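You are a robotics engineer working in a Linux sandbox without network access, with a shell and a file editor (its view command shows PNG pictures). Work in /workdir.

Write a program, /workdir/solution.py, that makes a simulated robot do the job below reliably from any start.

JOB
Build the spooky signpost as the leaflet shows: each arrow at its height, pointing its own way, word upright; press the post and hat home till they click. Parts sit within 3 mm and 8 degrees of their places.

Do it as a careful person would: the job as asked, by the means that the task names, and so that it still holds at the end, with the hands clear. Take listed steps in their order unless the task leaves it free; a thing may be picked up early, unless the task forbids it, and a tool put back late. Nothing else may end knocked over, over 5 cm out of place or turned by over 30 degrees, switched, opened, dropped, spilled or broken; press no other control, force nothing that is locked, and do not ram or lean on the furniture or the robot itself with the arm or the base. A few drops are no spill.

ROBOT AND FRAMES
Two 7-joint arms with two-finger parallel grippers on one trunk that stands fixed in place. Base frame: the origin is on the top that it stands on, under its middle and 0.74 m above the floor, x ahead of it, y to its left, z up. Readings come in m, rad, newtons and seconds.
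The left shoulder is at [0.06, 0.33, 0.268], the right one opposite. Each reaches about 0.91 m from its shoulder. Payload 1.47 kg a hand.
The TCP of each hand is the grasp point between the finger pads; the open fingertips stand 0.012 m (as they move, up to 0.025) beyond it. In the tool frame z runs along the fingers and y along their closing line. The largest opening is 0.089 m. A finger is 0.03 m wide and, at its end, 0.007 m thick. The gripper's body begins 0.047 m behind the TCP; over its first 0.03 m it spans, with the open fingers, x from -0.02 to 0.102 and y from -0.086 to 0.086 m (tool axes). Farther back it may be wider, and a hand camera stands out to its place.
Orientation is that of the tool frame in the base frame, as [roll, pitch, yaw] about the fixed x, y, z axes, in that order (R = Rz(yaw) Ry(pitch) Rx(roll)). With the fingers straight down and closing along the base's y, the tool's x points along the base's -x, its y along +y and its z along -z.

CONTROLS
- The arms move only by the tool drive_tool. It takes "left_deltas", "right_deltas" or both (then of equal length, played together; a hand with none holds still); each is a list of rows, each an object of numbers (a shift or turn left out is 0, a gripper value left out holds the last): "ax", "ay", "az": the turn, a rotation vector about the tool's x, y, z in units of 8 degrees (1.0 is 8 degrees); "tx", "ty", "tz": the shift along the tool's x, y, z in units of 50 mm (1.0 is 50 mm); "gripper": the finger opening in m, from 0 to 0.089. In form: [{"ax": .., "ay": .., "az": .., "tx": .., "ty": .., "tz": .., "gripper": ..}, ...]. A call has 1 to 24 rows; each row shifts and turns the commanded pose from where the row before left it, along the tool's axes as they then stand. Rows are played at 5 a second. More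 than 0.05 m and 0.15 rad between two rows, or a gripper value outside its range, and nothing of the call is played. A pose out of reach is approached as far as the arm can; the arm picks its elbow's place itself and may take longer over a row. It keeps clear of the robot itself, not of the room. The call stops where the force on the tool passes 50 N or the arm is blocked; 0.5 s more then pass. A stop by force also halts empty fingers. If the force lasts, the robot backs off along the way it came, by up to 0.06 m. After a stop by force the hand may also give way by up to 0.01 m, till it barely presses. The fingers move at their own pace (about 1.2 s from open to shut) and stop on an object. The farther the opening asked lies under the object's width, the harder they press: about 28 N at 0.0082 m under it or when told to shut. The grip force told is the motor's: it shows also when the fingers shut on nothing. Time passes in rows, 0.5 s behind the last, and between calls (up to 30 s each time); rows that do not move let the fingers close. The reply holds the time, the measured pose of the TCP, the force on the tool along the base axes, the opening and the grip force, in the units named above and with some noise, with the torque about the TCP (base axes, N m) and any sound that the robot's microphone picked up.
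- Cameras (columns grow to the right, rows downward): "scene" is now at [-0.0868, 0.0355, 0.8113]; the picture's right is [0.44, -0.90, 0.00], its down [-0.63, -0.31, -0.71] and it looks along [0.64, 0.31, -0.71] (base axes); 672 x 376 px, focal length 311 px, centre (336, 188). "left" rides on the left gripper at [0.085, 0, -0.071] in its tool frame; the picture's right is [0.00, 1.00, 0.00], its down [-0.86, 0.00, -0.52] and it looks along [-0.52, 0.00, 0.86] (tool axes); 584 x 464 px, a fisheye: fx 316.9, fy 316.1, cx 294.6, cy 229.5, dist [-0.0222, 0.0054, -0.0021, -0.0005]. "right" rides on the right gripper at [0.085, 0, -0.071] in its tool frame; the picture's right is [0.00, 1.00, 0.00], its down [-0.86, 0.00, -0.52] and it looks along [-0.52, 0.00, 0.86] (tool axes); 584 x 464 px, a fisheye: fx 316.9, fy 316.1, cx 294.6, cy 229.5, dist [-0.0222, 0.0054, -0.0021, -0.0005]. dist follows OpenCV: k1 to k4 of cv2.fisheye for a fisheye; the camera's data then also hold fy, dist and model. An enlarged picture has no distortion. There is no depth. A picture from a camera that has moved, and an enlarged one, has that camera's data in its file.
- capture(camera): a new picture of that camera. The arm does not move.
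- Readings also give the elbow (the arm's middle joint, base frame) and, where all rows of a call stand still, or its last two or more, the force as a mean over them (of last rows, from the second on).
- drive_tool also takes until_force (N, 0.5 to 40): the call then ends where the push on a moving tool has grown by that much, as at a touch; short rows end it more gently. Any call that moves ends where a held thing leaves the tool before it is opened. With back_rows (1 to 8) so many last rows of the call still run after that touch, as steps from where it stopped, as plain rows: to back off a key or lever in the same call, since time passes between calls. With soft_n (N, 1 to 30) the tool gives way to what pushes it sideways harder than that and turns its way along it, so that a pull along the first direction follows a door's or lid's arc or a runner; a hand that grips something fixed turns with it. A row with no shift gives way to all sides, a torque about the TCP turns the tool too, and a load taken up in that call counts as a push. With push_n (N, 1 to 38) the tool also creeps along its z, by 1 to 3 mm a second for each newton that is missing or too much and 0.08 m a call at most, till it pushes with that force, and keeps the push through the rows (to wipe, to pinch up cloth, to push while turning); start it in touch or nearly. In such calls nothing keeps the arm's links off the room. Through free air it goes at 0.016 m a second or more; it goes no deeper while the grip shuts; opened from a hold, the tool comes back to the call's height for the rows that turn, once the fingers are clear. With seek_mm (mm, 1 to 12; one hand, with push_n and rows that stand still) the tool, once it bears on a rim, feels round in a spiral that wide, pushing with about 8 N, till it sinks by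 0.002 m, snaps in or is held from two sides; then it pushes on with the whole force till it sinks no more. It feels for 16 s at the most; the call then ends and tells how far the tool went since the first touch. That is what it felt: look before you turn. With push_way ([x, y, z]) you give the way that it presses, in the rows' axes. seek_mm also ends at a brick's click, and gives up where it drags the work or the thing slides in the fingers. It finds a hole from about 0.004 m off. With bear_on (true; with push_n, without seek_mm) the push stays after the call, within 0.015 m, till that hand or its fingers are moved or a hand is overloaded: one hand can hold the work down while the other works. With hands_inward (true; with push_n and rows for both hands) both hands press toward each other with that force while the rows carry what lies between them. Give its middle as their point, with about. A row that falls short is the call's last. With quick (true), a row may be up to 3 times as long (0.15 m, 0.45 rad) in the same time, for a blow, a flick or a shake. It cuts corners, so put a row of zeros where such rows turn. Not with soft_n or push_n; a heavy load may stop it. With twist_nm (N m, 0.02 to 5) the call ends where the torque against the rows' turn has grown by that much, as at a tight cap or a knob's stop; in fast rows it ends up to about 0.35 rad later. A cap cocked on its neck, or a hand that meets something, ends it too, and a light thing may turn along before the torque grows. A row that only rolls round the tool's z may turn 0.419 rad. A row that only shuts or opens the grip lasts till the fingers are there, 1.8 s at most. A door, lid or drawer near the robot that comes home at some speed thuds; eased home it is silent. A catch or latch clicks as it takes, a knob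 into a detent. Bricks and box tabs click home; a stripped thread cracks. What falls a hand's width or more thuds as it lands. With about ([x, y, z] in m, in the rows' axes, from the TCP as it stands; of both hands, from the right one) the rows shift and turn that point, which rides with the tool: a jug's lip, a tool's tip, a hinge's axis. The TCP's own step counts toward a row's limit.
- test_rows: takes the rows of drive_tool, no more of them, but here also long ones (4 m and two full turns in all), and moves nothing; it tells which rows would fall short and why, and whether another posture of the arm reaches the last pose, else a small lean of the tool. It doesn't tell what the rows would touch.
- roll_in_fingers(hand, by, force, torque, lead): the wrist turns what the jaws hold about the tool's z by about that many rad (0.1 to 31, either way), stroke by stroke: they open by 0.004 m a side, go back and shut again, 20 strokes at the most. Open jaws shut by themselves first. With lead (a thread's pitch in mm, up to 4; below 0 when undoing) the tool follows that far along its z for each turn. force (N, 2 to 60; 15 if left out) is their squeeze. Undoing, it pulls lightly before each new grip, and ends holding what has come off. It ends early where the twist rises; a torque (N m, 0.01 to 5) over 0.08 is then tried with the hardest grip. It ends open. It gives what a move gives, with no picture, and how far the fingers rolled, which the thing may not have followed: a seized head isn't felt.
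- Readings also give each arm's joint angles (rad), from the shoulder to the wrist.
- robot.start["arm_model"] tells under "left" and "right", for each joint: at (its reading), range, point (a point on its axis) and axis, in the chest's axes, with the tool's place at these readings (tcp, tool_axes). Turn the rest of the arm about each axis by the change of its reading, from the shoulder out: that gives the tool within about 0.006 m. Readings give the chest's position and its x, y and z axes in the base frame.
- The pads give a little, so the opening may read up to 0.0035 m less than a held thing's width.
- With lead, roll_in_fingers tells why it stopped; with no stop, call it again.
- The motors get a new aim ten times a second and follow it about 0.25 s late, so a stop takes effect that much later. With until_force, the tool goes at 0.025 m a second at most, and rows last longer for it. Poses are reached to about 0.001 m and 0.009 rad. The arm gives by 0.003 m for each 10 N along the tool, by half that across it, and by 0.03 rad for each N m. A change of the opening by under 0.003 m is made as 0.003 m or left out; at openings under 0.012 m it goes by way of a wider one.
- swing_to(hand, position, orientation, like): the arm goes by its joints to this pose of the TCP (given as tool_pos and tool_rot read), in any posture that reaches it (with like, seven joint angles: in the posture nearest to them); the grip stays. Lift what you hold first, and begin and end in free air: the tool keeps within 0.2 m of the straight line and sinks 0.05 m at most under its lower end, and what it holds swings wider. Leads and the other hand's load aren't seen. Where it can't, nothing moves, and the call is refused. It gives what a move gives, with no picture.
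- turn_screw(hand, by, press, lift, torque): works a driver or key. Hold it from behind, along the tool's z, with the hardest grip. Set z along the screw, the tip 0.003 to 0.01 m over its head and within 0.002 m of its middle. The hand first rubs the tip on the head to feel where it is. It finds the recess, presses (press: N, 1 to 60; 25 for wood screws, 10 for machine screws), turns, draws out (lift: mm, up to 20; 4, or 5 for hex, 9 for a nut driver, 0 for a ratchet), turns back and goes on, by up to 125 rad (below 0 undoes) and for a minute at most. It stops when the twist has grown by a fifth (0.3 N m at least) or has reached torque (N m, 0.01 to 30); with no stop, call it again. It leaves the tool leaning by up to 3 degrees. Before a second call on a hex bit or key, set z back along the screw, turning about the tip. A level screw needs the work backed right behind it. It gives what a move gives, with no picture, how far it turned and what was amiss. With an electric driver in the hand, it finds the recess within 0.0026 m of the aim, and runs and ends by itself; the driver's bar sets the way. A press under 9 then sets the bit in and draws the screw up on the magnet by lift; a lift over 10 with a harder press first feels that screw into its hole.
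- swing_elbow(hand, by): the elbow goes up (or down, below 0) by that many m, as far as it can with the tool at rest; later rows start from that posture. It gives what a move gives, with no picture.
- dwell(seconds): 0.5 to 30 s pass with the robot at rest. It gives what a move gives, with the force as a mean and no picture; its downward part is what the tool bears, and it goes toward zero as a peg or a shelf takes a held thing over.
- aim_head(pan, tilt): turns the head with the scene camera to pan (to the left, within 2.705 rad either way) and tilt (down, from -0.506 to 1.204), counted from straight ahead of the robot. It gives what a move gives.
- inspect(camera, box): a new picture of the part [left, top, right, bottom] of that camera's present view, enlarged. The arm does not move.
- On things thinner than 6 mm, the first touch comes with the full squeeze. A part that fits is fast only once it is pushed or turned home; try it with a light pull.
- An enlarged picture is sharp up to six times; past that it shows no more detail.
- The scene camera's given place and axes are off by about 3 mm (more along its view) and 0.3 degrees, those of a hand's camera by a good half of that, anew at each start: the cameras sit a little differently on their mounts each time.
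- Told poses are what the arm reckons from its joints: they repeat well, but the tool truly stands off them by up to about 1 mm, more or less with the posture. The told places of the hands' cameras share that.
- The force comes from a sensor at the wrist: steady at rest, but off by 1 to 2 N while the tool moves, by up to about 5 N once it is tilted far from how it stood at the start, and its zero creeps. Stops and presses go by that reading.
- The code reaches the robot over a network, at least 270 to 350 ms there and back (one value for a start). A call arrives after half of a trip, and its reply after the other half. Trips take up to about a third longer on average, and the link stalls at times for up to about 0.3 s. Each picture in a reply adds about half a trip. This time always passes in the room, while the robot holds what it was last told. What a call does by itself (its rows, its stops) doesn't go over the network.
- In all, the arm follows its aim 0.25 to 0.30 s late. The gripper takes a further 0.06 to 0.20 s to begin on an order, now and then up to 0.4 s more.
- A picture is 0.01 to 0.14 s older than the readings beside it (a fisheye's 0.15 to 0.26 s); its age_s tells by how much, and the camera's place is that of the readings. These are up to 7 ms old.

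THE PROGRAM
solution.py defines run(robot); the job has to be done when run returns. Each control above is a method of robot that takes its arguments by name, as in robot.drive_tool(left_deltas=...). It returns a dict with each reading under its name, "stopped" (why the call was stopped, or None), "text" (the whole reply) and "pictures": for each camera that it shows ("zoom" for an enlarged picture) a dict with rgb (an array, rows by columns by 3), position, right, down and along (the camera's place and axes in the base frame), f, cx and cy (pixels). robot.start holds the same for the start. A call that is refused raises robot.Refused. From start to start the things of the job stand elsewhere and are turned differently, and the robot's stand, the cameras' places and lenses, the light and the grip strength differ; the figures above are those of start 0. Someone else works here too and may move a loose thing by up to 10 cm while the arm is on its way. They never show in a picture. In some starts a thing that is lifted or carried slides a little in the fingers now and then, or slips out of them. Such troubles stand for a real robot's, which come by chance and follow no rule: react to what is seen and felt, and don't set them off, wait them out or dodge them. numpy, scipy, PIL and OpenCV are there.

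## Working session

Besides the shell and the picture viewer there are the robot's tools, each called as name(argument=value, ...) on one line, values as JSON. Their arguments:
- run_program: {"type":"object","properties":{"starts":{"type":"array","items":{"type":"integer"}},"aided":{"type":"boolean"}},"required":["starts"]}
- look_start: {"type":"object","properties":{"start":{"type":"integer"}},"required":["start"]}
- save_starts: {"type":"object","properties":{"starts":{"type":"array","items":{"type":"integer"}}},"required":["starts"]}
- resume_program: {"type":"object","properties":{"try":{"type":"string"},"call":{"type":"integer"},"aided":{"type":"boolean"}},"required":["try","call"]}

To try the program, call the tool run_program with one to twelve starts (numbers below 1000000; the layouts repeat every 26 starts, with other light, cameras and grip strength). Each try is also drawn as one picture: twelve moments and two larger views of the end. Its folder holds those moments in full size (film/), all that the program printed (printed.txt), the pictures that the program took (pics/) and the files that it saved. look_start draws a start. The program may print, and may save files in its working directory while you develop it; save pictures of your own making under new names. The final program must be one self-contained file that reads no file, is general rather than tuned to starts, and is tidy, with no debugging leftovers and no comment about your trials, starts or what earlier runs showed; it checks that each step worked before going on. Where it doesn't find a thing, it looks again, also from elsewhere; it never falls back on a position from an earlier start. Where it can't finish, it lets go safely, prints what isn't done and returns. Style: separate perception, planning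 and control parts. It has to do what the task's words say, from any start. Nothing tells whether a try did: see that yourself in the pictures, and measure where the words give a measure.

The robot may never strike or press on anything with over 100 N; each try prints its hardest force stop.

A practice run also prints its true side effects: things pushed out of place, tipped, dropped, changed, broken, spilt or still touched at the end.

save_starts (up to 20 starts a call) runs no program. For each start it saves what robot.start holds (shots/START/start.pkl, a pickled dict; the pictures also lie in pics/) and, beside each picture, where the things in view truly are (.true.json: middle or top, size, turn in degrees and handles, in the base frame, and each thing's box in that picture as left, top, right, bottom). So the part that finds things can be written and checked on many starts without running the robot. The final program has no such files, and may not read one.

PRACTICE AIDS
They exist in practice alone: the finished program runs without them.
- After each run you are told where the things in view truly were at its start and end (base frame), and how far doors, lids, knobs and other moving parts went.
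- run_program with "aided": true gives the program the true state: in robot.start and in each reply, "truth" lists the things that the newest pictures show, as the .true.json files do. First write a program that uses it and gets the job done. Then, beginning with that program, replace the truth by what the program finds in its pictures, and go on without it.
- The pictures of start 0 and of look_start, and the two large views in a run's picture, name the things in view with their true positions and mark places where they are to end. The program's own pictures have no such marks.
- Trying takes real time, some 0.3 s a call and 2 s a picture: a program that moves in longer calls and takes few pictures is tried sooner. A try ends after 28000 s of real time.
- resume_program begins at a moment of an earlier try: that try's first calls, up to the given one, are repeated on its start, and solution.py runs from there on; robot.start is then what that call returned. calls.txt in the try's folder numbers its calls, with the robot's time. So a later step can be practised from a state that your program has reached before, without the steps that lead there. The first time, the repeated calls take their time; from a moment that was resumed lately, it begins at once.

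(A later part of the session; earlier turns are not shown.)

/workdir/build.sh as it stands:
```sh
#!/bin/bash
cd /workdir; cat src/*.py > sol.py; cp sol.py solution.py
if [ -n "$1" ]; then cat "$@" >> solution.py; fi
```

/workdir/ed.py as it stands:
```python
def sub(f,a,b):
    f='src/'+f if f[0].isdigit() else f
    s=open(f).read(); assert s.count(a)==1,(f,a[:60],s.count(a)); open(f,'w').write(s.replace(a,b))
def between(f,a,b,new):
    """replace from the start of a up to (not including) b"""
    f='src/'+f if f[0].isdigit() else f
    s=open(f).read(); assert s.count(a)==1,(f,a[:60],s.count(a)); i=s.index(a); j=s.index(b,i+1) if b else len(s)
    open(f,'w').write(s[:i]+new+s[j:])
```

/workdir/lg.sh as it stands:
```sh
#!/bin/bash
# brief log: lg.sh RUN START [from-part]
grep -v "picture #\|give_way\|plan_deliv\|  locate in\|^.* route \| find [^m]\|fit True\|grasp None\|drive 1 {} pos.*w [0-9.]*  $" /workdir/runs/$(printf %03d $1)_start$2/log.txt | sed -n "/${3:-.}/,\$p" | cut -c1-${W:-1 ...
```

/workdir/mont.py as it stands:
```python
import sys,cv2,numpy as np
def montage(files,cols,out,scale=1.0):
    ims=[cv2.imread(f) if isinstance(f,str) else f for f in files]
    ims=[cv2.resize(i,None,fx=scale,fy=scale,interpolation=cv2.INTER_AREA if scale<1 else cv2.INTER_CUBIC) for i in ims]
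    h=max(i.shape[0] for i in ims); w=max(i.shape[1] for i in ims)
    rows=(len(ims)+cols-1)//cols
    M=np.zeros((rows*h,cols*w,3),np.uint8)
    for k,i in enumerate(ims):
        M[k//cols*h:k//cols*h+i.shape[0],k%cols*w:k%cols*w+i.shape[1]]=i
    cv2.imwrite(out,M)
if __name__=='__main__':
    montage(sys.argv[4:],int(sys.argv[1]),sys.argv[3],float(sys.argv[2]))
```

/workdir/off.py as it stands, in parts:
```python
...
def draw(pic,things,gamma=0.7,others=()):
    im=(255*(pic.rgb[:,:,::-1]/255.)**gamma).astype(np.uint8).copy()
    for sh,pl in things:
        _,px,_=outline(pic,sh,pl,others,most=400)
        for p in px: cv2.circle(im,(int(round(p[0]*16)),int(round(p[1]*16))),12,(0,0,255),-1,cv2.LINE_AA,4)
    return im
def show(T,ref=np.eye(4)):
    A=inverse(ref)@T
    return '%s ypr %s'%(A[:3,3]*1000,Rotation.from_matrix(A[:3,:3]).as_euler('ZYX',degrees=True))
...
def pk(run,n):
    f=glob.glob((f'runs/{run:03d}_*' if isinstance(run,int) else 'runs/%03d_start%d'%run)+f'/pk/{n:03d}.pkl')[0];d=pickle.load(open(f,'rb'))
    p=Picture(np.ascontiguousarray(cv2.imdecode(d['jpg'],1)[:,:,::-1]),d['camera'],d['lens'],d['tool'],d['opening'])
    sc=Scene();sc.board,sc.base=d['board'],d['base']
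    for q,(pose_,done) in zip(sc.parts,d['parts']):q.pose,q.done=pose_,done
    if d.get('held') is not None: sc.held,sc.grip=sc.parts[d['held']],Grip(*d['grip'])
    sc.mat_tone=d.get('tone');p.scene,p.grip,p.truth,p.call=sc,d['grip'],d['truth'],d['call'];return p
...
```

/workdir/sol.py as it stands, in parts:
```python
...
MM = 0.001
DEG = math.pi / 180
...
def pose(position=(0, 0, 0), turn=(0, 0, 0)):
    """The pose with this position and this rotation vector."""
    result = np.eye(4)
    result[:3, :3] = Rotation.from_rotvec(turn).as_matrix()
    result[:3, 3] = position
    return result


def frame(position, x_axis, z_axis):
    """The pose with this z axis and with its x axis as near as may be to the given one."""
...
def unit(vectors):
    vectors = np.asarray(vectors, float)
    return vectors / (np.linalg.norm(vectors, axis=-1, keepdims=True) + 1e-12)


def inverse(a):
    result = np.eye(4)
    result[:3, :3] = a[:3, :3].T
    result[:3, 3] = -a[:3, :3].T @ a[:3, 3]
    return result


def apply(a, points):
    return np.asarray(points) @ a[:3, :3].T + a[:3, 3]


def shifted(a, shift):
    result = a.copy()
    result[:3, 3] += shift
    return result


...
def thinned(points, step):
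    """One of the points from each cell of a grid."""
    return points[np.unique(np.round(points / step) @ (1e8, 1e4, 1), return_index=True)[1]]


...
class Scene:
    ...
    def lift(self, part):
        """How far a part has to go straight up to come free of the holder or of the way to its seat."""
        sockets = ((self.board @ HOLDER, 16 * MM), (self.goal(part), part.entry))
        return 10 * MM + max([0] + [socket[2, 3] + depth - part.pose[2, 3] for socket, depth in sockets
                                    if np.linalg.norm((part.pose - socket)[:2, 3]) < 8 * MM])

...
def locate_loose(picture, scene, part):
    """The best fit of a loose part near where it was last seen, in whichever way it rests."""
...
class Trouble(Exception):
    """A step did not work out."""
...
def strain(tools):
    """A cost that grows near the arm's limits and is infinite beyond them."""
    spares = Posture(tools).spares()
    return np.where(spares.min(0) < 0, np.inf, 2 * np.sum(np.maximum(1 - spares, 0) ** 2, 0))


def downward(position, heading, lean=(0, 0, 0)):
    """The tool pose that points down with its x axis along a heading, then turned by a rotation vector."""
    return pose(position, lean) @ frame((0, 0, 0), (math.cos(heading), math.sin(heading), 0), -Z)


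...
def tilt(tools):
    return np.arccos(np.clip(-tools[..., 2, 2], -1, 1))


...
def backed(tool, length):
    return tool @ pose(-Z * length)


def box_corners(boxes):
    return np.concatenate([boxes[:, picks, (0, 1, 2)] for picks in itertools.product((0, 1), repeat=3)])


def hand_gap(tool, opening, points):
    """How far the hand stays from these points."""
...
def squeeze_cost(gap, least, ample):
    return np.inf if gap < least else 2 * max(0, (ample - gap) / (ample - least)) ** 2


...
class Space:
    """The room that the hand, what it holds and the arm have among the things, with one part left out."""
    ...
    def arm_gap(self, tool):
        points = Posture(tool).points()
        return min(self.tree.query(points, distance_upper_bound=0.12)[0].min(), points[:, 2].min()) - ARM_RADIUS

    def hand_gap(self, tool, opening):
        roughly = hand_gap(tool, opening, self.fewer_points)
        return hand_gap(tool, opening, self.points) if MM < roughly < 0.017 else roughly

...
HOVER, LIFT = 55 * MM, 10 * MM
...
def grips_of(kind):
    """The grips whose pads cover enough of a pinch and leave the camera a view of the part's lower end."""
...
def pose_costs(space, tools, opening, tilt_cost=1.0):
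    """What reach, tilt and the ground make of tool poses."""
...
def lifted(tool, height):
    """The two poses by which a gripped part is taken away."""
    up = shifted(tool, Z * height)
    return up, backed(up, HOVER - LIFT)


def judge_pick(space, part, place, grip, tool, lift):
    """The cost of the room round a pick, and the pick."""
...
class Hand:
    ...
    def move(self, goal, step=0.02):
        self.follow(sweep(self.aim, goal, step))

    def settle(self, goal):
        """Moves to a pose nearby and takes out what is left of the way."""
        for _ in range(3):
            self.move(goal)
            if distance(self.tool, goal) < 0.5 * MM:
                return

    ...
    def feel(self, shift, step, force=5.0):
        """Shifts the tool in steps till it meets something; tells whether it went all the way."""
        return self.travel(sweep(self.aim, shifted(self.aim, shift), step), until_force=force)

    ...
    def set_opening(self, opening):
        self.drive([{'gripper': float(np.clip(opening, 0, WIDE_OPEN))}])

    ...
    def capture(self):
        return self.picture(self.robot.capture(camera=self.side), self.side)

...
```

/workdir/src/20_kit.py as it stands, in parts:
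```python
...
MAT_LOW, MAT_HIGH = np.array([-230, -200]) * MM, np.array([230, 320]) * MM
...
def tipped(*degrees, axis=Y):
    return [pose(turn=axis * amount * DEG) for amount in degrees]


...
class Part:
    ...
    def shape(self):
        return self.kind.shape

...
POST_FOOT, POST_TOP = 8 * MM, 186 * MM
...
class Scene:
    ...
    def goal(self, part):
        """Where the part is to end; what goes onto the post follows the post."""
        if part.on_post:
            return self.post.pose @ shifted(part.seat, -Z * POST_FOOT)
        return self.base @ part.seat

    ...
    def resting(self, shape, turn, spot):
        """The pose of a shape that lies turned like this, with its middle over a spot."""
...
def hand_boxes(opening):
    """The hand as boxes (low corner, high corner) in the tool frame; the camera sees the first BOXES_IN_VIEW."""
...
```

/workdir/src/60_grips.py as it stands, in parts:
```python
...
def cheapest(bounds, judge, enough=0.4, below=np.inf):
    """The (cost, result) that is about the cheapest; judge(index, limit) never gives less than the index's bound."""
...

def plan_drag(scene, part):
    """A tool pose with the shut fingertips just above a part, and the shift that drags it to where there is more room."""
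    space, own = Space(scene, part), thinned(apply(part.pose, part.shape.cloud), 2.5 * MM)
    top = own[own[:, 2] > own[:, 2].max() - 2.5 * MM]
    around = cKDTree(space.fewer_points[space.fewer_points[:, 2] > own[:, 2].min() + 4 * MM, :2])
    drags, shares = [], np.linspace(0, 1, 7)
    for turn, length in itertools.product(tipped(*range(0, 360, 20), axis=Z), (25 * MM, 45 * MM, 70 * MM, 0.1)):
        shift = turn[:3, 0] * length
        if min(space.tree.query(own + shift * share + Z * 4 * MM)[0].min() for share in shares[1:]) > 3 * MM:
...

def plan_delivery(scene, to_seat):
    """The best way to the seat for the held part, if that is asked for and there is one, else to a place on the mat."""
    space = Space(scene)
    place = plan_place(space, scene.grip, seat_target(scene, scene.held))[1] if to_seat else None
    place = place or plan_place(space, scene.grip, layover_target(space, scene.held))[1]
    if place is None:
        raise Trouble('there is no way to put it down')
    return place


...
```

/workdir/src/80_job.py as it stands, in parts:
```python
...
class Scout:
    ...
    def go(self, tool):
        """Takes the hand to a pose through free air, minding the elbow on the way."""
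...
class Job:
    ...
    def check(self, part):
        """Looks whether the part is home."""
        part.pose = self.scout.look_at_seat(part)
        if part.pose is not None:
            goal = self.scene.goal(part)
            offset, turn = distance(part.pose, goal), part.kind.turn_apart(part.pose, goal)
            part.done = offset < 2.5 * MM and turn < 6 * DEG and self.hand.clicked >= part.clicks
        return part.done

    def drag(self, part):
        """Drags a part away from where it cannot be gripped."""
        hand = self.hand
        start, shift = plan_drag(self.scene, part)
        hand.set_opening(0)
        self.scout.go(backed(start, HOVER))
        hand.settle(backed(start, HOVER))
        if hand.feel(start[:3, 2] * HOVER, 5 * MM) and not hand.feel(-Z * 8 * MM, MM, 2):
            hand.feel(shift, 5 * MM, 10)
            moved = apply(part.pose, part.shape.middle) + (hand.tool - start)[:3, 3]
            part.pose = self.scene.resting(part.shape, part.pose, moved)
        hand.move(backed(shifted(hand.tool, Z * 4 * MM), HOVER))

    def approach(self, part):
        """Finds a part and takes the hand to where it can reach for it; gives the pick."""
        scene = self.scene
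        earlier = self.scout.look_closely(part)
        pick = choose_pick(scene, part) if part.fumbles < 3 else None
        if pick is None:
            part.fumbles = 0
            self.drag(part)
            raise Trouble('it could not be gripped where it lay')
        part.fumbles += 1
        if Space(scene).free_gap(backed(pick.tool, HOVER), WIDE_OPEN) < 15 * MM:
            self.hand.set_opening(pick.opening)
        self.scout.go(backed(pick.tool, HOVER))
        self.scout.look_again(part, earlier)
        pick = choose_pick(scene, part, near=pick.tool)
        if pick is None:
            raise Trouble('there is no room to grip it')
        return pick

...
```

```bash
cd /workdir && W=170 ./lg.sh 28 106 "===== third ring" | head -40; grep -n "picture #" runs/028_start106/log.txt | tail -3; grep -n -B3 -A1 "choose_pick None" runs/028_start106/log.txt | head -12 | cut -c1-150; grep -h -A6 "plan_drag" runs/028_start{104,107,110}/log.txt | grep "plan_drag\|drive\|locate_loose" | cut -c1-170
```

```text
 859.5 c515 ===== third ring
 864.5 c518 locate_loose 0.99 [519.  166.4   6. ] ypr[-0.  -0.2  0.3] ERR[-1.   0.4  0. ] tilt 0.3/0.0 (0.2s)
 864.5 c518 choose_pick w27 open 43 tilt 0 cost 0.9 inpart [ 0.   0.  26.1] ypr[180.   0. 180.] (0.3s)
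 869.0 c521 look_again [519.1 166.5   5.9] ypr[-0.  -0.3  0.3] ERR[-0.9  0.5 -0.1] tilt 0.5/0.0 (0.4s)
 869.0 c521 choose_pick w27 open 43 tilt 0 cost 0.9 inpart [ 0.   0.  26.1] ypr[180.   0. 180.] (0.3s)
 884.5 c530 grasp True (1.5s)
 887.7 c533 locate_held 0.96 change [-0.3 -0.  -0. ] ypr[ 0.  -0.2 -0.5] ERR[-0.8  0.1 -0.5] tilt 0.3/0.0 (0.4s)
 894.2 c535 INJECT drop third ring at [-45.  -65.4 163. ] ypr[-9.1 -0.2 -0.1]
 895.7 c536   drive 1 {} pos [583.8 334.  188.7] F [ 0.3 -0.1 -0.2] w 34.8  HEARD thud
 897.1 c537 fit raised Slipped('it slipped out of the fingers (injected)')
 909.5 c546 look_at_seat None (1.6s)
 909.5 c546 check False (1.6s)
 913.1 c554 note_board [-0.5  1.5 -6. ] ypr[ 0.2 -0.  -0. ] (0.0s)
 921.9 c556 locate_loose 0.98 [590.2 333.5   5.9] ypr[-0.   0.   0.2] ERR[-0.8 -0.5 -0.1] tilt 0.2/0.0 (0.2s)
 921.9 c556 choose_pick None (10.9s)
 921.9 c556 plan_drag [591.5 320.1  43. ] ypr[ 45.   0. 180.] tilt 0 shift [ 12.2 -68.9   0. ] (1.0s)
 951.4 c564   drive 8 {'until_force': 2} pos [591.1 319.8  40.4] F [-0.2  0.3  0. ] w 0.0 STOP the force on the tool changed by as much as was as 
 956.9 c566 grasp raised Trouble('it could not be gripped where it lay')
 960.7 c569 locate_loose 0.00 [607.2 272.8   6. ] ypr[-0.  -0.1  0.2] ERR[ 16.2 -60.2   0. ] tilt 0.3/0.0 (2.7s)
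 969.3 c578 note_board [-0.5  2.  -6. ] ypr[ 0.1 -0.  -0. ] (0.0s)
 977.9 c580 locate_loose 0.98 [590.3 334.    5.9] ypr[0.  0.1 0.2] ERR[-0.7  1.  -0.1] tilt 0.2/0.0 (0.2s)
 977.9 c580 choose_pick None (11.6s)
 977.9 c580 plan_drag [596.6 322.1  43. ] ypr[ 60.   0. 180.] tilt 0 shift [ 35.  -60.6   0. ] (1.2s)
1006.4 c586   drive 8 {'until_force': 2} pos [596.6 323.   40.4] F [0.7 0.3 0.5] w 0.0 STOP the force on the tool changed by as much as was as 
1011.8 c588 grasp raised Trouble('it could not be gripped where it lay')
1017.0 c592 locate_loose 0.00 [622.6 261.4   6.1] ypr[ 0.  -0.1  0.3] ERR[ 31.6 -71.6   0.1] tilt 0.3/0.0 (2.9s)
1026.8 c601 note_board [-1.4  0.6 -6. ] ypr[-0. -0. -0.] (0.1s)
1040.0 c604 locate_loose 0.99 [590.4 333.7   6. ] ypr[0.  0.1 0.4] ERR[-0.6  0.7  0. ] tilt 0.4/0.0 (0.2s)
1040.0 c604 choose_pick None (12.6s)
1040.0 c604 plan_drag [596.8 321.8  43.1] ypr[ 60.   0. 180.] tilt 0 shift [ 35.  -60.6   0. ] (1.1s)
1069.4 c610   drive 8 {'until_force': 2} pos [596.6 322.4  40.4] F [-0.1 -0.6  0.3] w 0.0 STOP the force on the tool changed by as much as was as 
1074.9 c612 grasp raised Trouble('it could not be gripped where it lay')
1080.2 c616 locate_loose 0.00 [613.9 269.    6.1] ypr[ 0.  -0.1  0.6] ERR[ 22.9 -64.    0.1] tilt 0.6/0.0 (2.5s)
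1088.6 c625 note_board [ 1.7  1.  -6. ] ypr[-0.1 -0.  -0. ] (0.0s)
1099.5 c627 locate_loose 0.99 [590.3 333.5   6. ] ypr[0.  0.1 0.3] ERR[-0.7  0.4 -0. ] tilt 0.3/0.0 (0.2s)
1099.5 c627 choose_pick None (12.2s)
1099.5 c627 plan_drag [591.6 320.   43.1] ypr[ 45.   0. 180.] tilt 0 shift [ 12.2 -68.9   0. ] (1.7s)
1129.9 c634   drive 8 {'until_force': 2} pos [591.5 320.3  40.2] F [ 0.3 -0.2  0.1] w 0.0 STOP the force on the tool changed by as much as was as 
1135.5 c636 grasp raised Trouble('it could not be gripped where it lay')
1139.3 c639 locate_loose 0.00 [609.1 268.4   6.1] ypr[0.  0.3 0.3] ERR[ 17.1 -65.6   0.1] tilt 0.4/0.0 (2.8s)
868:1729.0 c903 picture #257 (0.0s)
869:1729.0 c904 picture #258 (0.0s)
876:1741.6 c907 picture #259 (0.0s)
525- 913.1 c554 route n 11 load 0 top 314 rises at -1 from end (0.6s)
526- 921.9 c556 picture #133 (0.0s)
527- 921.9 c556 locate_loose 0.98 [590.2 333.5   5.9] ypr[-0.   0.   0.2] ERR[-0.8 -0.5 -0.1] tilt 0.2/0.0 (0.2s)
528: 921.9 c556 choose_pick None (10.9s)
529- 921.9 c556 plan_drag [591.5 320.1  43. ] ypr[ 45.   0. 180.] tilt 0 shift [ 12.2 -68.9   0. ] (1.0s)
--
550- 969.3 c578 route n 10 load 0 top 313 rises at -1 from end (0.6s)
551- 977.9 c580 picture #142 (0.0s)
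552- 977.9 c580 locate_loose 0.98 [590.3 334.    5.9] ypr[0.  0.1 0.2] ERR[-0.7  1.  -0.1] tilt 0.2/0.0 (0.2s)
553: 977.9 c580 choose_pick None (11.6s)
554- 977.9 c580 plan_drag [596.6 322.1  43. ] ypr[ 60.   0. 180.] tilt 0 shift [ 35.  -60.6   0. ] (1.2s)
--
 815.8 c457 plan_drag [689.  459.6  53.6] ypr[  0.   0. 180.] tilt 0 shift [ 34.5 -28.9   0. ] (1.7s)
 820.5 c458   drive 1 {} pos [695.5 461.8 115. ] F [-0.2  1.5 -0.1] w 0.0  
 830.8 c462   drive 8 {'until_force': 2} pos [688.9 461.   50.4] F [-0.4  1.7  0.8] w 0.0 STOP the force on the tool changed by as much as was as 
1873.2 c1042 plan_drag [712.3 317.9  86.5] ypr[135.  20. 180.] tilt 20 shift [  4.3 -24.6   0. ] (43.1s)
1906.0 c1043   drive 1 {} pos [707.5 318.2 103.4] F [-0.6  1.1  0.5] w 0.0  
1927.0 c1052   drive 9 {'until_force': 2} pos [711.2 316.5  85.9] F [-1.2  0.9  0.8] w 0.0 STOP the force on the tool changed by as much as was as 
1151.8 c617 plan_drag [656.9 386.3  43.8] ypr[  0.   0. 180.] tilt 0 shift [25.  0.  0.] (0.8s)
1155.5 c618   drive 1 {} pos [637.1 382.7  64.8] F [-0.1 -0.2 -0.1] w 0.0  
1166.6 c624   drive 8 {'until_force': 2} pos [657.3 386.   40.4] F [-0.5  0.1  0.2] w 0.0 STOP the force on the tool changed by as much as was as 
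1256.8 c681 plan_drag [522.6 167.6  60.7] ypr[ 30.  20. 180.] tilt 20 shift [12.2 68.9  0. ] (6.8s)
1270.9 c682   drive 1 {} pos [521.5 142.4 114.5] F [-0.3 -0.1 -0.3] w 0.0  
1287.7 c691 locate_loose 0.95 [481.1 117.3   1.8] ypr[47.6 -8.9  0.3] ERR[-1.3 -0.2 -0. ] tilt 8.9/9.0 (0.2s)
 243.2 c139 plan_drag [596.8 549.5  58.4] ypr[  0.   0. 180.] tilt 0 shift [12.5 21.7  0. ] (0.9s)
 247.2 c140   drive 1 {} pos [588.6 554.7  72. ] F [-0.2  0.8 -0.1] w 0.0  
 259.4 c146   drive 8 {'until_force': 2} pos [596.9 549.3  54.7] F [-0.2  0.5  0.3] w 0.0 STOP the force on the tool changed by as much as was as 
```

```bash
cd /workdir && ./build.sh >/dev/null && cat > t_tmp.py <<'E'
from off import *
p=pk((28,106),133);sc=p.scene;part=sc.parts[7]
fit=locate_loose(p,sc,part);part.pose=fit.pose
print(show(part.pose,sc.board),show(sc.base,sc.board))
cv2.imwrite('v/a.png',draw(pk((28,106),127),[]))
sp=Space(sc,part)
import collections
grips=grips_of(part.kind);lift=sc.lift(part);print(len(grips),lift)
why=collections.Counter()
for g in grips:
  for spin in part.kind.spins:
    pl=part.pose@spin;t=pl@g.tool
    c=pose_costs(sp,t[None],g.width)[0]
    if not np.isfinite(c): why['pose']+=1;continue
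    o=g.width+8*MM
    if sp.hand_gap(t,o)<2.5*MM: why['gap']+=1;continue
    cost,pick=judge_pick(sp,part,pl,g,t,lift)
    if pick is None or not np.isfinite(cost):
        why['judge']+=1
        if why['judge']%10==1: print('tilt %.0f'%(tilt(t)/DEG),[round(sp.hand_gap(backed(t,l*MM),o)*1000,1) for l in (0,12,30,55)],[round(sp.hand_gap(s,g.width)*1000,1) for s in lifted(t,lift)],sp.arm_gap(t),strain(backed(t,HOVER)))
    else: why['ok']+=1;print('OK',cost,tilt(t)/DEG)
print(why)
for q in sc.parts: print(q.name,q.done,None if q.pose is None else show(q.pose,sc.board))
E
python3 t_tmp.py | tail -50
```

```text
[-42.26 -71.41   5.89] ypr [-49.95   0.06   0.22] [-0.06 -1.93  6.  ] ypr [-0.16  0.    0.  ]
1790 0.01
tilt 50 [2.9, 14.9, 25.0, 25.0] [9.1, 25.0] 0.11317067483704098 inf
Counter({'pose': 42788, 'gap': 171, 'judge': 1})
post True [ 0.17 -2.   13.92] ypr [-0.55 -0.   -0.18]
pumpkin True [ 37.98 -26.    28.6 ] ypr [-0.14 -0.83 -0.07]
green arrow True [ 0.23 -1.78 72.7 ] ypr [179.37   0.83   0.5 ]
first ring True [ 0.58 -1.92 93.01] ypr [-0.55 -1.66 -0.16]
purple arrow True [ -0.17  -1.48 102.51] ypr [-89.38   1.24   1.86]
second ring True [  0.11  -2.52 122.33] ypr [-0.56 -0.28  1.8 ]
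orange arrow True [ -0.12  -1.39 132.03] ypr [-0.27  1.82  1.04]
third ring False [-42.26 -71.41   5.89] ypr [-49.95   0.06   0.22]
yellow arrow False [149.88  10.73   5.87] ypr [-26.88  -0.21   0.5 ]
hat False [ 121.76 -199.23    6.03] ypr [-49.95  -0.04   0.4 ]
```

View /workdir/v/a.png

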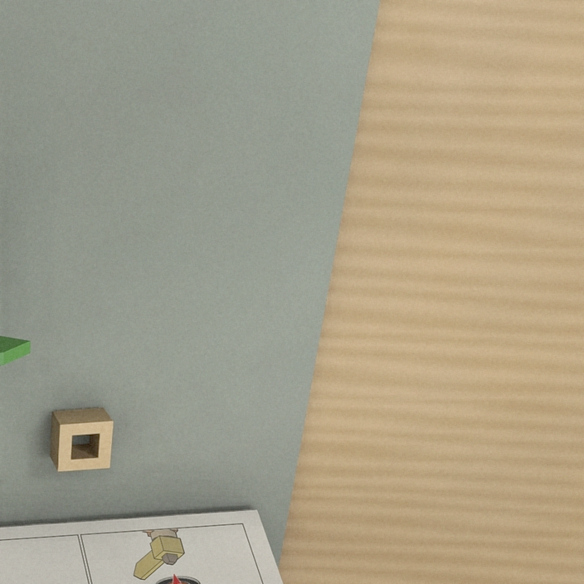

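```bash
cd /workdir && sed -n 560,568p runs/028_start106/calls.txt | cut -c1-200; cat > solution.py <<'E'
import numpy as np
from scipy.spatial.transform import Rotation as R
def run(robot):
    s=robot.start
    Rm=R.from_euler('xyz',s['left_tool_rot']).as_matrix()
    print('start',s['left_tool_pos'],s['left_force'])
    def ring():
        t=robot.capture(camera='left')['truth'];print([np.round(np.array(x['centre'])*1000,1) for x in t if x['name']=='spacer ring'])
    ring()
    def rows(w,n):
        v=Rm.T@np.array(w)/0.05
        return [dict(tx=float(v[0]),ty=float(v[1]),tz=float(v[2]))]*n
    for f in (2,4,8):
        r=robot.drive_tool(left_deltas=[{}]*4+rows((0.0005,-0.003,0),6),push_n=f,push_way=(Rm.T@[0,0,-1]).tolist())
        print(f,r['left_tool_pos'],r['left_force'],r['stopped']);ring()
    r=robot.drive_tool(left_deltas=rows((0,0,0.005),4))
    print(r['left_tool_pos']);ring()
E
```

```text
560 944.1 s drive_tool
561 945.4 s drive_tool
562 946.6 s drive_tool
563 949.6 s drive_tool
564 951.4 s drive_tool
565 955.2 s drive_tool
566 956.9 s drive_tool
567 959.1 s drive_tool
568 960.7 s drive_tool
```

resume_program(try="028_start106", call=564, aided=true)

```text
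start 106: the program ran to its end; ended at 964 s after 9 calls; force stops 0; side effects: none; picture: runs/029_start106/film.png
truly, at the start (base frame, m): signpost base middle [0.565, 0.41, 0.021], turned 50.0 degrees; ghost pumpkin middle [0.618, 0.56, 0.019], turned -44.0 degrees; arrow sign middle [0.43, 0.212, 0.014], turned -23.0 degrees; spacer ring middle [0.52, 0.166, 0.011], turned 174.0 degrees; arrow sign middle [0.732, 0.426, 0.016], turned 15.0 degrees; spacer ring middle [0.596, 0.513, 0.011], turned -159.0 degrees; arrow sign middle [0.488, 0.295, 0.016], turned 140.0 degrees; spacer ring middle [0.401, 0.336, 0.011], turned -162.0 degrees; arrow sign middle [0.683, 0.546, 0.016], turned 23.0 degrees; square post middle [0.43, 0.367, 0.095], turned 50.0 degrees; witch hat middle [0.795, 0.376, 0.032], turned -30.0 degrees; spooky signpost leaflet middle [0.398, 0.552, 0.139], turned 50.0 degrees; spooky signpost kit board middle [0.519, 0.449, 0.011], turned 50.0 degrees
truly, at the end (base frame, m): signpost base middle [0.565, 0.41, 0.021], turned 50.0 degrees; ghost pumpkin middle [0.608, 0.424, 0.041], turned -85.0 degrees; arrow sign middle [0.543, 0.385, 0.082], turned -130.0 degrees; spacer ring middle [0.591, 0.333, 0.011], turned -132.0 degrees; arrow sign middle [0.591, 0.389, 0.112], turned -40.0 degrees; spacer ring middle [0.566, 0.41, 0.097], turned 139.0 degrees; arrow sign middle [0.587, 0.436, 0.141], turned 50.0 degrees; spacer ring middle [0.566, 0.41, 0.127], turned -91.0 degrees; arrow sign middle [0.684, 0.546, 0.016], turned 23.0 degrees; square post middle [0.565, 0.41, 0.103], turned 50.0 degrees; witch hat middle [0.795, 0.376, 0.032], turned -30.0 degrees; spooky signpost kit board middle [0.519, 0.449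, 0.011], turned 50.0 degrees; spooky signpost leaflet middle [0.398, 0.552, 0.139], turned 50.0 degrees
start [0.5913, 0.3201, 0.0402] [-0.2, 0.3, 0.0]
[array([591., 334.,  11.]), array([566., 410.,  97.]), array([566., 410., 127.])]
2 [0.5938, 0.3016, 0.0389] [0.5, -0.2, -0.5] None
[array([591., 334.,  11.]), array([566., 410.,  97.]), array([566., 410., 127.])]
4 [0.5973, 0.285, 0.0304] [-0.6, 3.6, 3.8] None
[array([591., 333.,  11.]), array([566., 410.,  97.]), array([565., 410., 127.])]
8 [0.6007, 0.2698, 0.0305] [-1.8, 6.6, 7.7] None
[array([591., 333.,  11.]), array([566., 410.,  97.]), array([566., 410., 127.])]
[0.5994, 0.2655, 0.0462]
[array([591., 333.,  11.]), array([566., 410.,  97.]), array([566., 410., 127.])]
```

```bash
cd /workdir && cat > solution.py <<'E'
import numpy as np
from scipy.spatial.transform import Rotation as R
def run(robot):
    s=robot.start
    Rm=R.from_euler('xyz',s['left_tool_rot']).as_matrix()
    print('start',s['left_tool_pos'],s['left_force'])
    def ring():
        t=robot.capture(camera='left')['truth'];print([np.round(np.array(x['centre'])*1000,1) for x in t if x['name']=='spacer ring'][0])
    def rows(w,n):
        v=Rm.T@np.array(w)/0.05
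        return [dict(tx=float(v[0]),ty=float(v[1]),tz=float(v[2]))]*n
    r=robot.drive_tool(left_deltas=rows((0,0,-0.0015),1)+[{}]*3);print(r['left_tool_pos'],r['left_force'],r['stopped'])
    for f in range(4):
        r=robot.drive_tool(left_deltas=rows((0.0005,-0.003,0),3)+[{}]*3)
        print(f,r['left_tool_pos'],r['left_force'],r['stopped']);ring()
    r=robot.drive_tool(left_deltas=rows((0,0,0.005),4))
    print(r['left_tool_pos']);ring()
E
```

```text
(no output)
```

resume_program(try="028_start106", call=564, aided=true)

```text
start 106: the program ran to its end; ended at 965 s after 11 calls; force stops 0; side effects: none; picture: runs/030_start106/film.png
truly, at the start (base frame, m): signpost base middle [0.565, 0.41, 0.021], turned 50.0 degrees; ghost pumpkin middle [0.618, 0.56, 0.019], turned -44.0 degrees; arrow sign middle [0.43, 0.212, 0.014], turned -23.0 degrees; spacer ring middle [0.52, 0.166, 0.011], turned 174.0 degrees; arrow sign middle [0.732, 0.426, 0.016], turned 15.0 degrees; spacer ring middle [0.596, 0.513, 0.011], turned -159.0 degrees; arrow sign middle [0.488, 0.295, 0.016], turned 140.0 degrees; spacer ring middle [0.401, 0.336, 0.011], turned -162.0 degrees; arrow sign middle [0.683, 0.546, 0.016], turned 23.0 degrees; square post middle [0.43, 0.367, 0.095], turned 50.0 degrees; witch hat middle [0.795, 0.376, 0.032], turned -30.0 degrees; spooky signpost leaflet middle [0.398, 0.552, 0.139], turned 50.0 degrees; spooky signpost kit board middle [0.519, 0.449, 0.011], turned 50.0 degrees
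truly, at the end (base frame, m): signpost base middle [0.565, 0.41, 0.021], turned 50.0 degrees; ghost pumpkin middle [0.608, 0.424, 0.041], turned -85.0 degrees; arrow sign middle [0.543, 0.385, 0.082], turned -130.0 degrees; spacer ring middle [0.591, 0.334, 0.011], turned -133.0 degrees; arrow sign middle [0.591, 0.389, 0.111], turned -40.0 degrees; spacer ring middle [0.566, 0.41, 0.097], turned 139.0 degrees; arrow sign middle [0.587, 0.436, 0.141], turned 50.0 degrees; spacer ring middle [0.565, 0.41, 0.127], turned -91.0 degrees; arrow sign middle [0.683, 0.546, 0.016], turned 23.0 degrees; square post middle [0.565, 0.41, 0.103], turned 50.0 degrees; witch hat middle [0.795, 0.376, 0.032], turned -30.0 degrees; spooky signpost kit board middle [0.519, 0.449, 0.011], turned 50.0 degrees; spooky signpost leaflet middle [0.398, 0.552, 0.139], turned 50.0 degrees
start [0.5913, 0.3201, 0.0402] [-0.2, 0.3, 0.0]
[0.5914, 0.3201, 0.0402] [-0.8, 0.2, 2.0] None
0 [0.5934, 0.3112, 0.0406] [0.6, 0.1, 2.6] None
[592. 331.  16.]
1 [0.5942, 0.302, 0.0385] [0.1, 0.3, 0.0] None
[591. 334.  11.]
2 [0.5955, 0.2927, 0.0386] [-0.2, -0.1, -0.8] None
[591. 334.  11.]
3 [0.5969, 0.2841, 0.0386] [0.0, 0.2, -0.4] None
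[591. 334.  11.]
[0.5967, 0.2838, 0.059]
[591. 334.  11.]
```

```bash
cd /workdir && cat > solution.py <<'E'
import numpy as np
from scipy.spatial.transform import Rotation as R
def run(robot):
    s=robot.start
    Rm=R.from_euler('xyz',s['left_tool_rot']).as_matrix()
    def ring():
        t=robot.capture(camera='left')['truth'];print([np.round(np.array(x['centre'])*1000,1) for x in t if x['name']=='spacer ring'][0])
    def rows(w,n):
        v=Rm.T@np.array(w)/0.05
        return [dict(tx=float(v[0]),ty=float(v[1]),tz=float(v[2]))]*n
    r=robot.drive_tool(left_deltas=rows((0,0,0.003),1)+rows((-0.001,0.003,0),3)+[{}]*3);print(r['left_tool_pos'],r['left_force'],r['stopped'])
    r=robot.drive_tool(left_deltas=rows((0,0,-0.001),8),until_force=3);print(r['left_tool_pos'],r['left_force'],r['stopped'])
    r=robot.drive_tool(left_deltas=rows((0,0,-0.0015),1)+[{}]*3);print(r['left_tool_pos'],r['left_force'],r['stopped'])
    for f in range(4):
        r=robot.drive_tool(left_deltas=rows((0.0005,-0.003,0),3)+[{}]*3)
        print(f,r['left_tool_pos'],r['left_force'],r['stopped']);ring()
    r=robot.drive_tool(left_deltas=rows((0,0,0.005),4))
    print(r['left_tool_pos']);ring()
E
```

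```text
(no output)
```

resume_program(try="028_start106", call=564, aided=true)

```text
start 106: the program ran to its end; ended at 969 s after 13 calls; force stops 0; side effects: none; picture: runs/031_start106/film.png
truly, at the start (base frame, m): signpost base middle [0.565, 0.41, 0.021], turned 50.0 degrees; ghost pumpkin middle [0.618, 0.56, 0.019], turned -44.0 degrees; arrow sign middle [0.43, 0.212, 0.014], turned -23.0 degrees; spacer ring middle [0.52, 0.166, 0.011], turned 174.0 degrees; arrow sign middle [0.732, 0.426, 0.016], turned 15.0 degrees; spacer ring middle [0.596, 0.513, 0.011], turned -159.0 degrees; arrow sign middle [0.488, 0.295, 0.016], turned 140.0 degrees; spacer ring middle [0.401, 0.336, 0.011], turned -162.0 degrees; arrow sign middle [0.683, 0.546, 0.016], turned 23.0 degrees; square post middle [0.43, 0.367, 0.095], turned 50.0 degrees; witch hat middle [0.795, 0.376, 0.032], turned -30.0 degrees; spooky signpost leaflet middle [0.398, 0.552, 0.139], turned 50.0 degrees; spooky signpost kit board middle [0.519, 0.449, 0.011], turned 50.0 degrees
truly, at the end (base frame, m): signpost base middle [0.565, 0.41, 0.021], turned 50.0 degrees; ghost pumpkin middle [0.608, 0.424, 0.041], turned -85.0 degrees; arrow sign middle [0.543, 0.385, 0.082], turned -130.0 degrees; spacer ring middle [0.591, 0.334, 0.011], turned -135.0 degrees; arrow sign middle [0.591, 0.389, 0.112], turned -40.0 degrees; spacer ring middle [0.566, 0.41, 0.097], turned 139.0 degrees; arrow sign middle [0.587, 0.436, 0.141], turned 50.0 degrees; spacer ring middle [0.565, 0.41, 0.127], turned -91.0 degrees; square post middle [0.565, 0.41, 0.103], turned 50.0 degrees; witch hat middle [0.795, 0.376, 0.032], turned -30.0 degrees; spooky signpost kit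 board middle [0.519, 0.449, 0.011], turned 50.0 degrees; spooky signpost leaflet middle [0.398, 0.552, 0.139], turned 50.0 degrees
[0.5876, 0.3288, 0.043] [0.0, 0.1, -0.3] None
[0.5881, 0.3291, 0.0403] [-0.2, 0.0, 0.3] stopped in row 5 (left hand): the force on the tool changed by as much as was asked; the commanded pose now lies on the row's line, as far along as the tool got
[0.5881, 0.3291, 0.0403] [-0.7, 0.0, 2.2] None
0 [0.5904, 0.3201, 0.0402] [0.2, 0.8, 2.6] None
[591. 333.  11.]
1 [0.5913, 0.3105, 0.0401] [0.3, 0.2, 2.6] None
[591. 333.  12.]
2 [0.5924, 0.3019, 0.0389] [0.4, 0.2, -0.3] None
[591. 334.  11.]
3 [0.5939, 0.2929, 0.0389] [0.1, -0.1, -0.3] None
[591. 334.  11.]
[0.5937, 0.2927, 0.0592]
[591. 334.  11.]
```

```bash
cd /workdir && cat > t_tmp.py <<'E'
from ed import *
between('60_grips.py','def plan_drag(','def plan_delivery(','''def shoves(space, own):
    """(shift, cost) for the free ways along which a part with these points can be pushed; more room costs less."""
    around = cKDTree(space.fewer_points[space.fewer_points[:, 2] > own[:, 2].min() + 4 * MM, :2])
    for turn, length in itertools.product(tipped(*range(0, 360, 15), axis=Z), (25 * MM, 45 * MM, 70 * MM, 0.1)):
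        shift = space.scene.base[:3, :3] @ turn[:3, 0] * length
        if min(space.tree.query(own + shift * share + Z * 4 * MM)[0].min() for share in np.arange(1, 7) / 6) > 3 * MM:
            spot = apply(inverse(space.scene.board), own.mean(0) + shift)[:2]
            astray = np.maximum(MAT_LOW + 0.05 - spot, spot - MAT_HIGH + 0.05).clip(0).sum()
            cramped = max(0, 0.06 - around.query((own + shift)[:, :2])[0].min())
            yield shift, (cramped + 2 * astray + length / 5) / (10 * MM)


def plan_shove(scene, part):
    """A tool pose with the shut fingers beside a part, and the shift that pushes it to where there is more room."""
    space, own = Space(scene, part), thinned(apply(part.pose, part.shape.cloud), 2.5 * MM)
    foot, corners = np.r_[own.mean(0)[:2], own[:, 2].min() + 2.5 * MM], box_corners(hand_boxes(0))
    options = []
    for shift, cost in shoves(space, own):
        for side, askew, pitch in itertools.product(range(0, 360, 90), (0, -20, 20), (0, 20, -20, 40, -40, 55, -55, 65, 74)):
            tool = downward((0, 0, 0), math.atan2(shift[1], shift[0]) + (side + askew) * DEG) @ pose(turn=Y * pitch * DEG)
            points = apply(tool, corners)
            lowest = points[points[:, 2] < points[:, 2].min() + 0.1 * MM].mean(0)
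            options.append((shifted(tool, foot - lowest), shift, cost + abs(askew) / 15))
    bounds = pose_costs(space, np.array([tool for tool, _, _ in options]).reshape(-1, 4, 4), 0, 0.5)
    bounds += [cost for _, _, cost in options]

    def judge(index, _):
        start, shift, _ = options[index]
        while hand_gap(start, 0, own) < 3 * MM:
            start = shifted(start, -2 * MM * unit(shift))
        ways = [[backed(end, length) for length in (0, 12 * MM, 30 * MM, HOVER)] for end in (start, shifted(start, shift))]
        way = [*(shifted(start, shift * share) for share in np.linspace(0, 1, 7)), *ways[0], *ways[1]]
        if any(space.hand_gap(step, 0) < 2 * MM for step in way) or any(hand_gap(step, 0, own) < 2 * MM for step in ways[0]):
            return np.inf, None
        cost = squeeze_cost(min(space.hand_gap(step, 0) for step in way), 2 * MM, 12 * MM) + strain(np.array(way)).max()
        return bounds[index] + cost + squeeze_cost(min(map(space.arm_gap, way)), 5 * MM, 30 * MM), (start, shift)
    shove = cheapest(bounds, judge)[1]
    if shove is None:
        raise Trouble('there is no way to grip it or to shove it')
    return shove


''')
between('80_job.py','    def drag(self','    def approach(','''    def shove(self, part):
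        """Pushes a part away from where it cannot be gripped."""
        hand = self.hand
        start, shift = plan_shove(self.scene, part)
        hand.set_opening(0)
        self.scout.go(backed(start, HOVER))
        hand.settle(backed(start, HOVER))
        if hand.feel(start[:3, 2] * HOVER, 5 * MM):
            hand.feel(shift, 5 * MM)
            moved = apply(part.pose, part.shape.middle) + (hand.tool - start)[:3, 3] - 4 * MM * unit(shift)
            part.pose = self.scene.resting(part.shape, part.pose, moved)
        hand.move(backed(shifted(hand.tool, -2 * MM * unit(shift)), HOVER))

''')
sub('80_job.py','self.drag(part)','self.shove(part)')
sub('80_job.py','''            part.done = offset < 2.5 * MM and turn < 6 * DEG and self.hand.clicked >= part.clicks
''','''            part.done = offset < 2.5 * MM and turn < 6 * DEG and self.hand.clicked >= part.clicks
            if part.done:
                part.pose = goal if part.clicks else frame(goal[:3, 3], part.pose[:3, 0], Z)
''')
sub('20_kit.py','''        """Where the part is to end; what goes onto the post follows the post."""
        if part.on_post:
            return self.post.pose @ shifted(part.seat, -Z * POST_FOOT)
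        return''','''        """Where the part is to end."""
        return''')
E
cat ed.py; python3 t_tmp.py; sed -i 's/plan_drag/plan_shove/' dev_log.py; grep -n "plan_drag" *.py; ./build.sh; cat t_push.py
```

```text
def sub(f,a,b):
    f='src/'+f if f[0].isdigit() else f
    s=open(f).read(); assert s.count(a)==1,(f,a[:60],s.count(a)); open(f,'w').write(s.replace(a,b))
def between(f,a,b,new):
    """replace from the start of a up to (not including) b"""
    f='src/'+f if f[0].isdigit() else f
    s=open(f).read(); assert s.count(a)==1,(f,a[:60],s.count(a)); i=s.index(a); j=s.index(b,i+1) if b else len(s)
    open(f,'w').write(s[:i]+new+s[j:])
sol.py:1530:def plan_drag(scene, part):
sol.py:2059:        start, shift = plan_drag(self.scene, part)
t_push.py:6:        s,d=plan_drag(sc,p);o+=' start %s tilt %.0f shift %s'%(show(s,sc.board),tilt(s)/DEG,(sc.board[:3,:3].T@d*1000).round())
t_rec.py:29:                s,d=plan_drag(sc,p);p.pose=sc.resting(p.shape,p.pose,apply(p.pose,p.shape.middle)+d);o+=' | drag%.0f'%(np.linalg.norm(d)*1000);continue
t_tmp.py:2:between('60_grips.py','def plan_drag(','def plan_delivery(','''def shoves(space, own):
import t_rec
from t_rec import *
def rep(sc,p,o):
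    t=time.time()
    try:
        s,d=plan_drag(sc,p);o+=' start %s tilt %.0f shift %s'%(show(s,sc.board),tilt(s)/DEG,(sc.board[:3,:3].T@d*1000).round())
        p.pose=sc.resting(p.shape,p.pose,apply(p.pose,p.shape.middle)+d);o+=' %.0fs'%(time.time()-t)
        k=choose_pick(sc,p);o+=' -> %s'%('NONE' if k is None else 'w%.0f %s'%(k.grip.width*1000,k.final))
    except Trouble as e: o+=' %s %.0fs'%(e,time.time()-t)
    print(o,flush=True)
if sys.argv[1]=='a':
    n=int(sys.argv[2]);P=pk((27,106),n);rep(P.scene,P.scene.parts[5],'106')
    rep(*case(212,[9]))
else:
    rep(*case(121,[0,0,1,1,3,9,9]));rep(*case(27,[2,4,6,8]))
```

```bash
cd /workdir && sed -i 's/plan_drag/plan_shove/' t_push.py t_rec.py && cat t_rec.py && cat > t_tmp.py <<'E'
from off import *
import time
p=pk((28,106),133);sc=p.scene;part=sc.parts[7]
part.pose=locate_loose(p,sc,part).pose
t=time.time();s,d=plan_shove(sc,part);print(show(s,sc.board),tilt(s)/DEG,sc.board[:3,:3].T@d*1000,time.time()-t)
E
python3 t_tmp.py; W=170 ./lg.sh 28 105 | tail -42 | head -30
```

```text
import t_plan
from t_plan import *
def rest_after(sc,p,place):
    t=angle(place[:3,2],Z)/DEG;spot=apply(place,p.shape.middle)
    if t<46: return sc.resting(p.shape,level(place,0),spot)
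    return sc.resting(p.shape,place,spot)
def case(seed,which):
    rng=t_plan.rng=np.random.default_rng(seed);sc=scene_of(seed%26)
    k=which[rng.integers(len(which))]
    for p in sc.parts[:k]: p.pose=sc.goal(p);p.done=True
    p=sc.parts[k];a=p.pose[:3,3].copy();sp=Space(sc,p)
    rests=list(p.kind.rests)
    while True:
        r=rng.integers(1,len(rests)) if rng.random()<.8 else 0
        spot=a+(sc.base[:3,3]-a)*rng.uniform(0,1)+rng.normal(0,.03,3)
        pl=sc.resting(p.shape,pose(turn=Z*rng.uniform(0,7))@rests[r],spot);fl=False
        if p.kind is ARROWS and rng.random()<.5: pl=flipped(pl);fl=True
        pts=apply(pl,p.shape.cloud);g=sc.ground(pts)
        if cKDTree(np.concatenate([apply(q,s.cloud) for s,q in sc.things(p) if s is not BASE])).query(pts)[0].min()>.002 and (np.mean(g==BASE_TOP) in (0,1)) and -.2<apply(inverse(sc.board),spot)[1] and apply(inverse(sc.board),pts)[:,1].max()<.122 and not(k==0 and r==0): break
    p.pose=pl;return sc,p,'%d %s rest%d%s at %s'%(seed,p.name,r,'F' if fl else '',(apply(inverse(sc.board),spot)[:2]*1000).round())
if __name__=='__main__':
  which=[int(c) for c in sys.argv[1]]
  for seed in (range(int(sys.argv[2]),int(sys.argv[3])) if len(sys.argv)==4 else map(int,sys.argv[2].split(','))):
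    sc,p,o=case(seed,which);t0=time.time()
    for step in range(5):
        try:
            pick=choose_pick(sc,p)
            if pick is None:
                s,d=plan_shove(sc,p);p.pose=sc.resting(p.shape,p.pose,apply(p.pose,p.shape.middle)+d);o+=' | drag%.0f'%(np.linalg.norm(d)*1000);continue
            sc.held,sc.grip=p,pick.grip;a=lifted(pick.tool,sc.lift(p))[1];p.taken_from.append(p.pose);p.pose=None
            pl=plan_delivery(sc,pick.final);b=standoff(sc,pl);sp=Space(sc);r=sp.route(a,b,pick.grip.width);sc.held=None
            o+=' | w%.0f t%.0f>%.0f top%.0f %s'%(pick.grip.width*1000,tilt(pick.tool)/DEG,tilt(pl.part@pick.grip.tool)/DEG,max(map(sp.load_height,r))*1000,'SEAT' if pl.target.final else 'lay%.0f'%(angle(pl.part[:3,2],Z)/DEG))
            if pl.target.final: break
            p.pose=rest_after(sc,p,pl.part)
        except Trouble as e: o+=' | FAIL %s'%e;break
    else: o+=' LOOP'
    print(o,'%.0fs'%(time.time()-t0),flush=True)
[-19.86 -71.11  35.43] ypr [ 179.84   40.   -180.  ] 40.00000000006828 [-100.      0.28    0.  ] 2.5913615226745605
 926.1 c524 look_at_seat None (1.9s)
 926.1 c524 check False (1.9s)
 931.2 c533 note_board [-0.5  1.3 -6. ] ypr[-0.3 -0.  -0. ] (0.0s)
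 939.6 c535 locate_loose 0.97 [479.7 225.7   5.8] ypr[22.4 -0.1  0.8] ERR[ 0.1  0.5 -0.1] tilt 0.9/180.0 (0.2s)
 939.6 c535 word_lead -0.33 (0.0s)
 939.6 c535 choose_pick w24 open 40 tilt 20 cost 1.8 inpart [ 13.7   0.  -10.1] ypr[  0. -20.   0.] (4.6s)
 952.1 c539 look_again [479.6 225.6  25.7] ypr[  22.5   -0.1 -179.6] ERR[-0.   0.6 -0.3] tilt 179.5/180.0 (0.3s)
 952.1 c539 choose_pick w24 open 40 tilt 20 cost 1.8 inpart [ 13.7   0.  -10.1] ypr[  0. -20.   0.] (3.4s)
 968.8 c547 grasp False (11.0s)
 972.1 c550 locate_held 0.94 change [ 0.5 -0.1  0.3] ypr[-0.3  0.2 -0.1] ERR[-0.2  1.   0.1] tilt 179.6/179.0 (0.3s)
 972.1 c550 fit raised Trouble('there is no clear way')
 984.9 c552 locate_held 0.94 change [ 0.1 -0.   0. ] ypr[ 0.   0.1 -0.1] ERR[-0.1  1.   0. ] tilt 179.6/179.0 (0.3s)
 984.9 c552 fit raised Trouble('there is no clear way')
 997.6 c554 locate_held 0.93 change [ 0.  0. -0.] ypr[ 0.   0.  -0.1] ERR[-0.1  1.   0.1] tilt 179.6/179.0 (0.3s)
 997.6 c554 fit raised Trouble('there is no clear way')
1011.0 c556 locate_held 0.93 change [ 0.  0. -0.] ypr[ 0.  0. -0.] ERR[-0.   1.   0.1] tilt 179.6/179.0 (0.4s)
1011.0 c556 fit raised Trouble('there is no clear way')
1024.3 c558 locate_held 0.92 change [ 0.   0.1 -0. ] ypr[-0.  0. -0.] ERR[0.  1.  0.1] tilt 179.6/179.0 (0.3s)
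1024.3 c558 fit raised Trouble('there is no clear way')
1036.7 c560 locate_held 0.92 change [ 0. -0. -0.] ypr[ 0.   0.  -0.1] ERR[0.  1.  0.1] tilt 179.6/179.0 (0.3s)
1036.7 c560 fit raised Trouble('there is no clear way')
1048.9 c562 locate_held 0.92 change [ 0.  0. -0.] ypr[ 0.  0. -0.] ERR[0.1 1.  0.2] tilt 179.6/179.0 (0.3s)
1048.9 c562 fit raised Trouble('there is no clear way')
1061.8 c564 locate_held 0.91 change [ 0. -0. -0.] ypr[ 0.  0. -0.] ERR[0.1 1.  0.2] tilt 179.6/179.0 (0.4s)
1061.8 c564 fit raised Trouble('there is no clear way')
1075.1 c566 locate_held 0.92 change [ 0.  0. -0.] ypr[ 0.  0. -0.] ERR[0.1 0.9 0.2] tilt 179.6/179.0 (0.4s)
1075.1 c566 fit raised Trouble('there is no clear way')
1088.5 c568 locate_held 0.92 change [ 0.  0. -0.] ypr[ 0. -0. -0.] ERR[0.1 0.9 0.2] tilt 179.6/180.0 (0.4s)
1088.5 c568 fit raised Trouble('there is no clear way')
1102.0 c570 locate_held 0.93 change [ 0.  0. -0.] ypr[ 0. -0. -0.] ERR[0.1 0.9 0.2] tilt 179.6/180.0 (0.3s)
```

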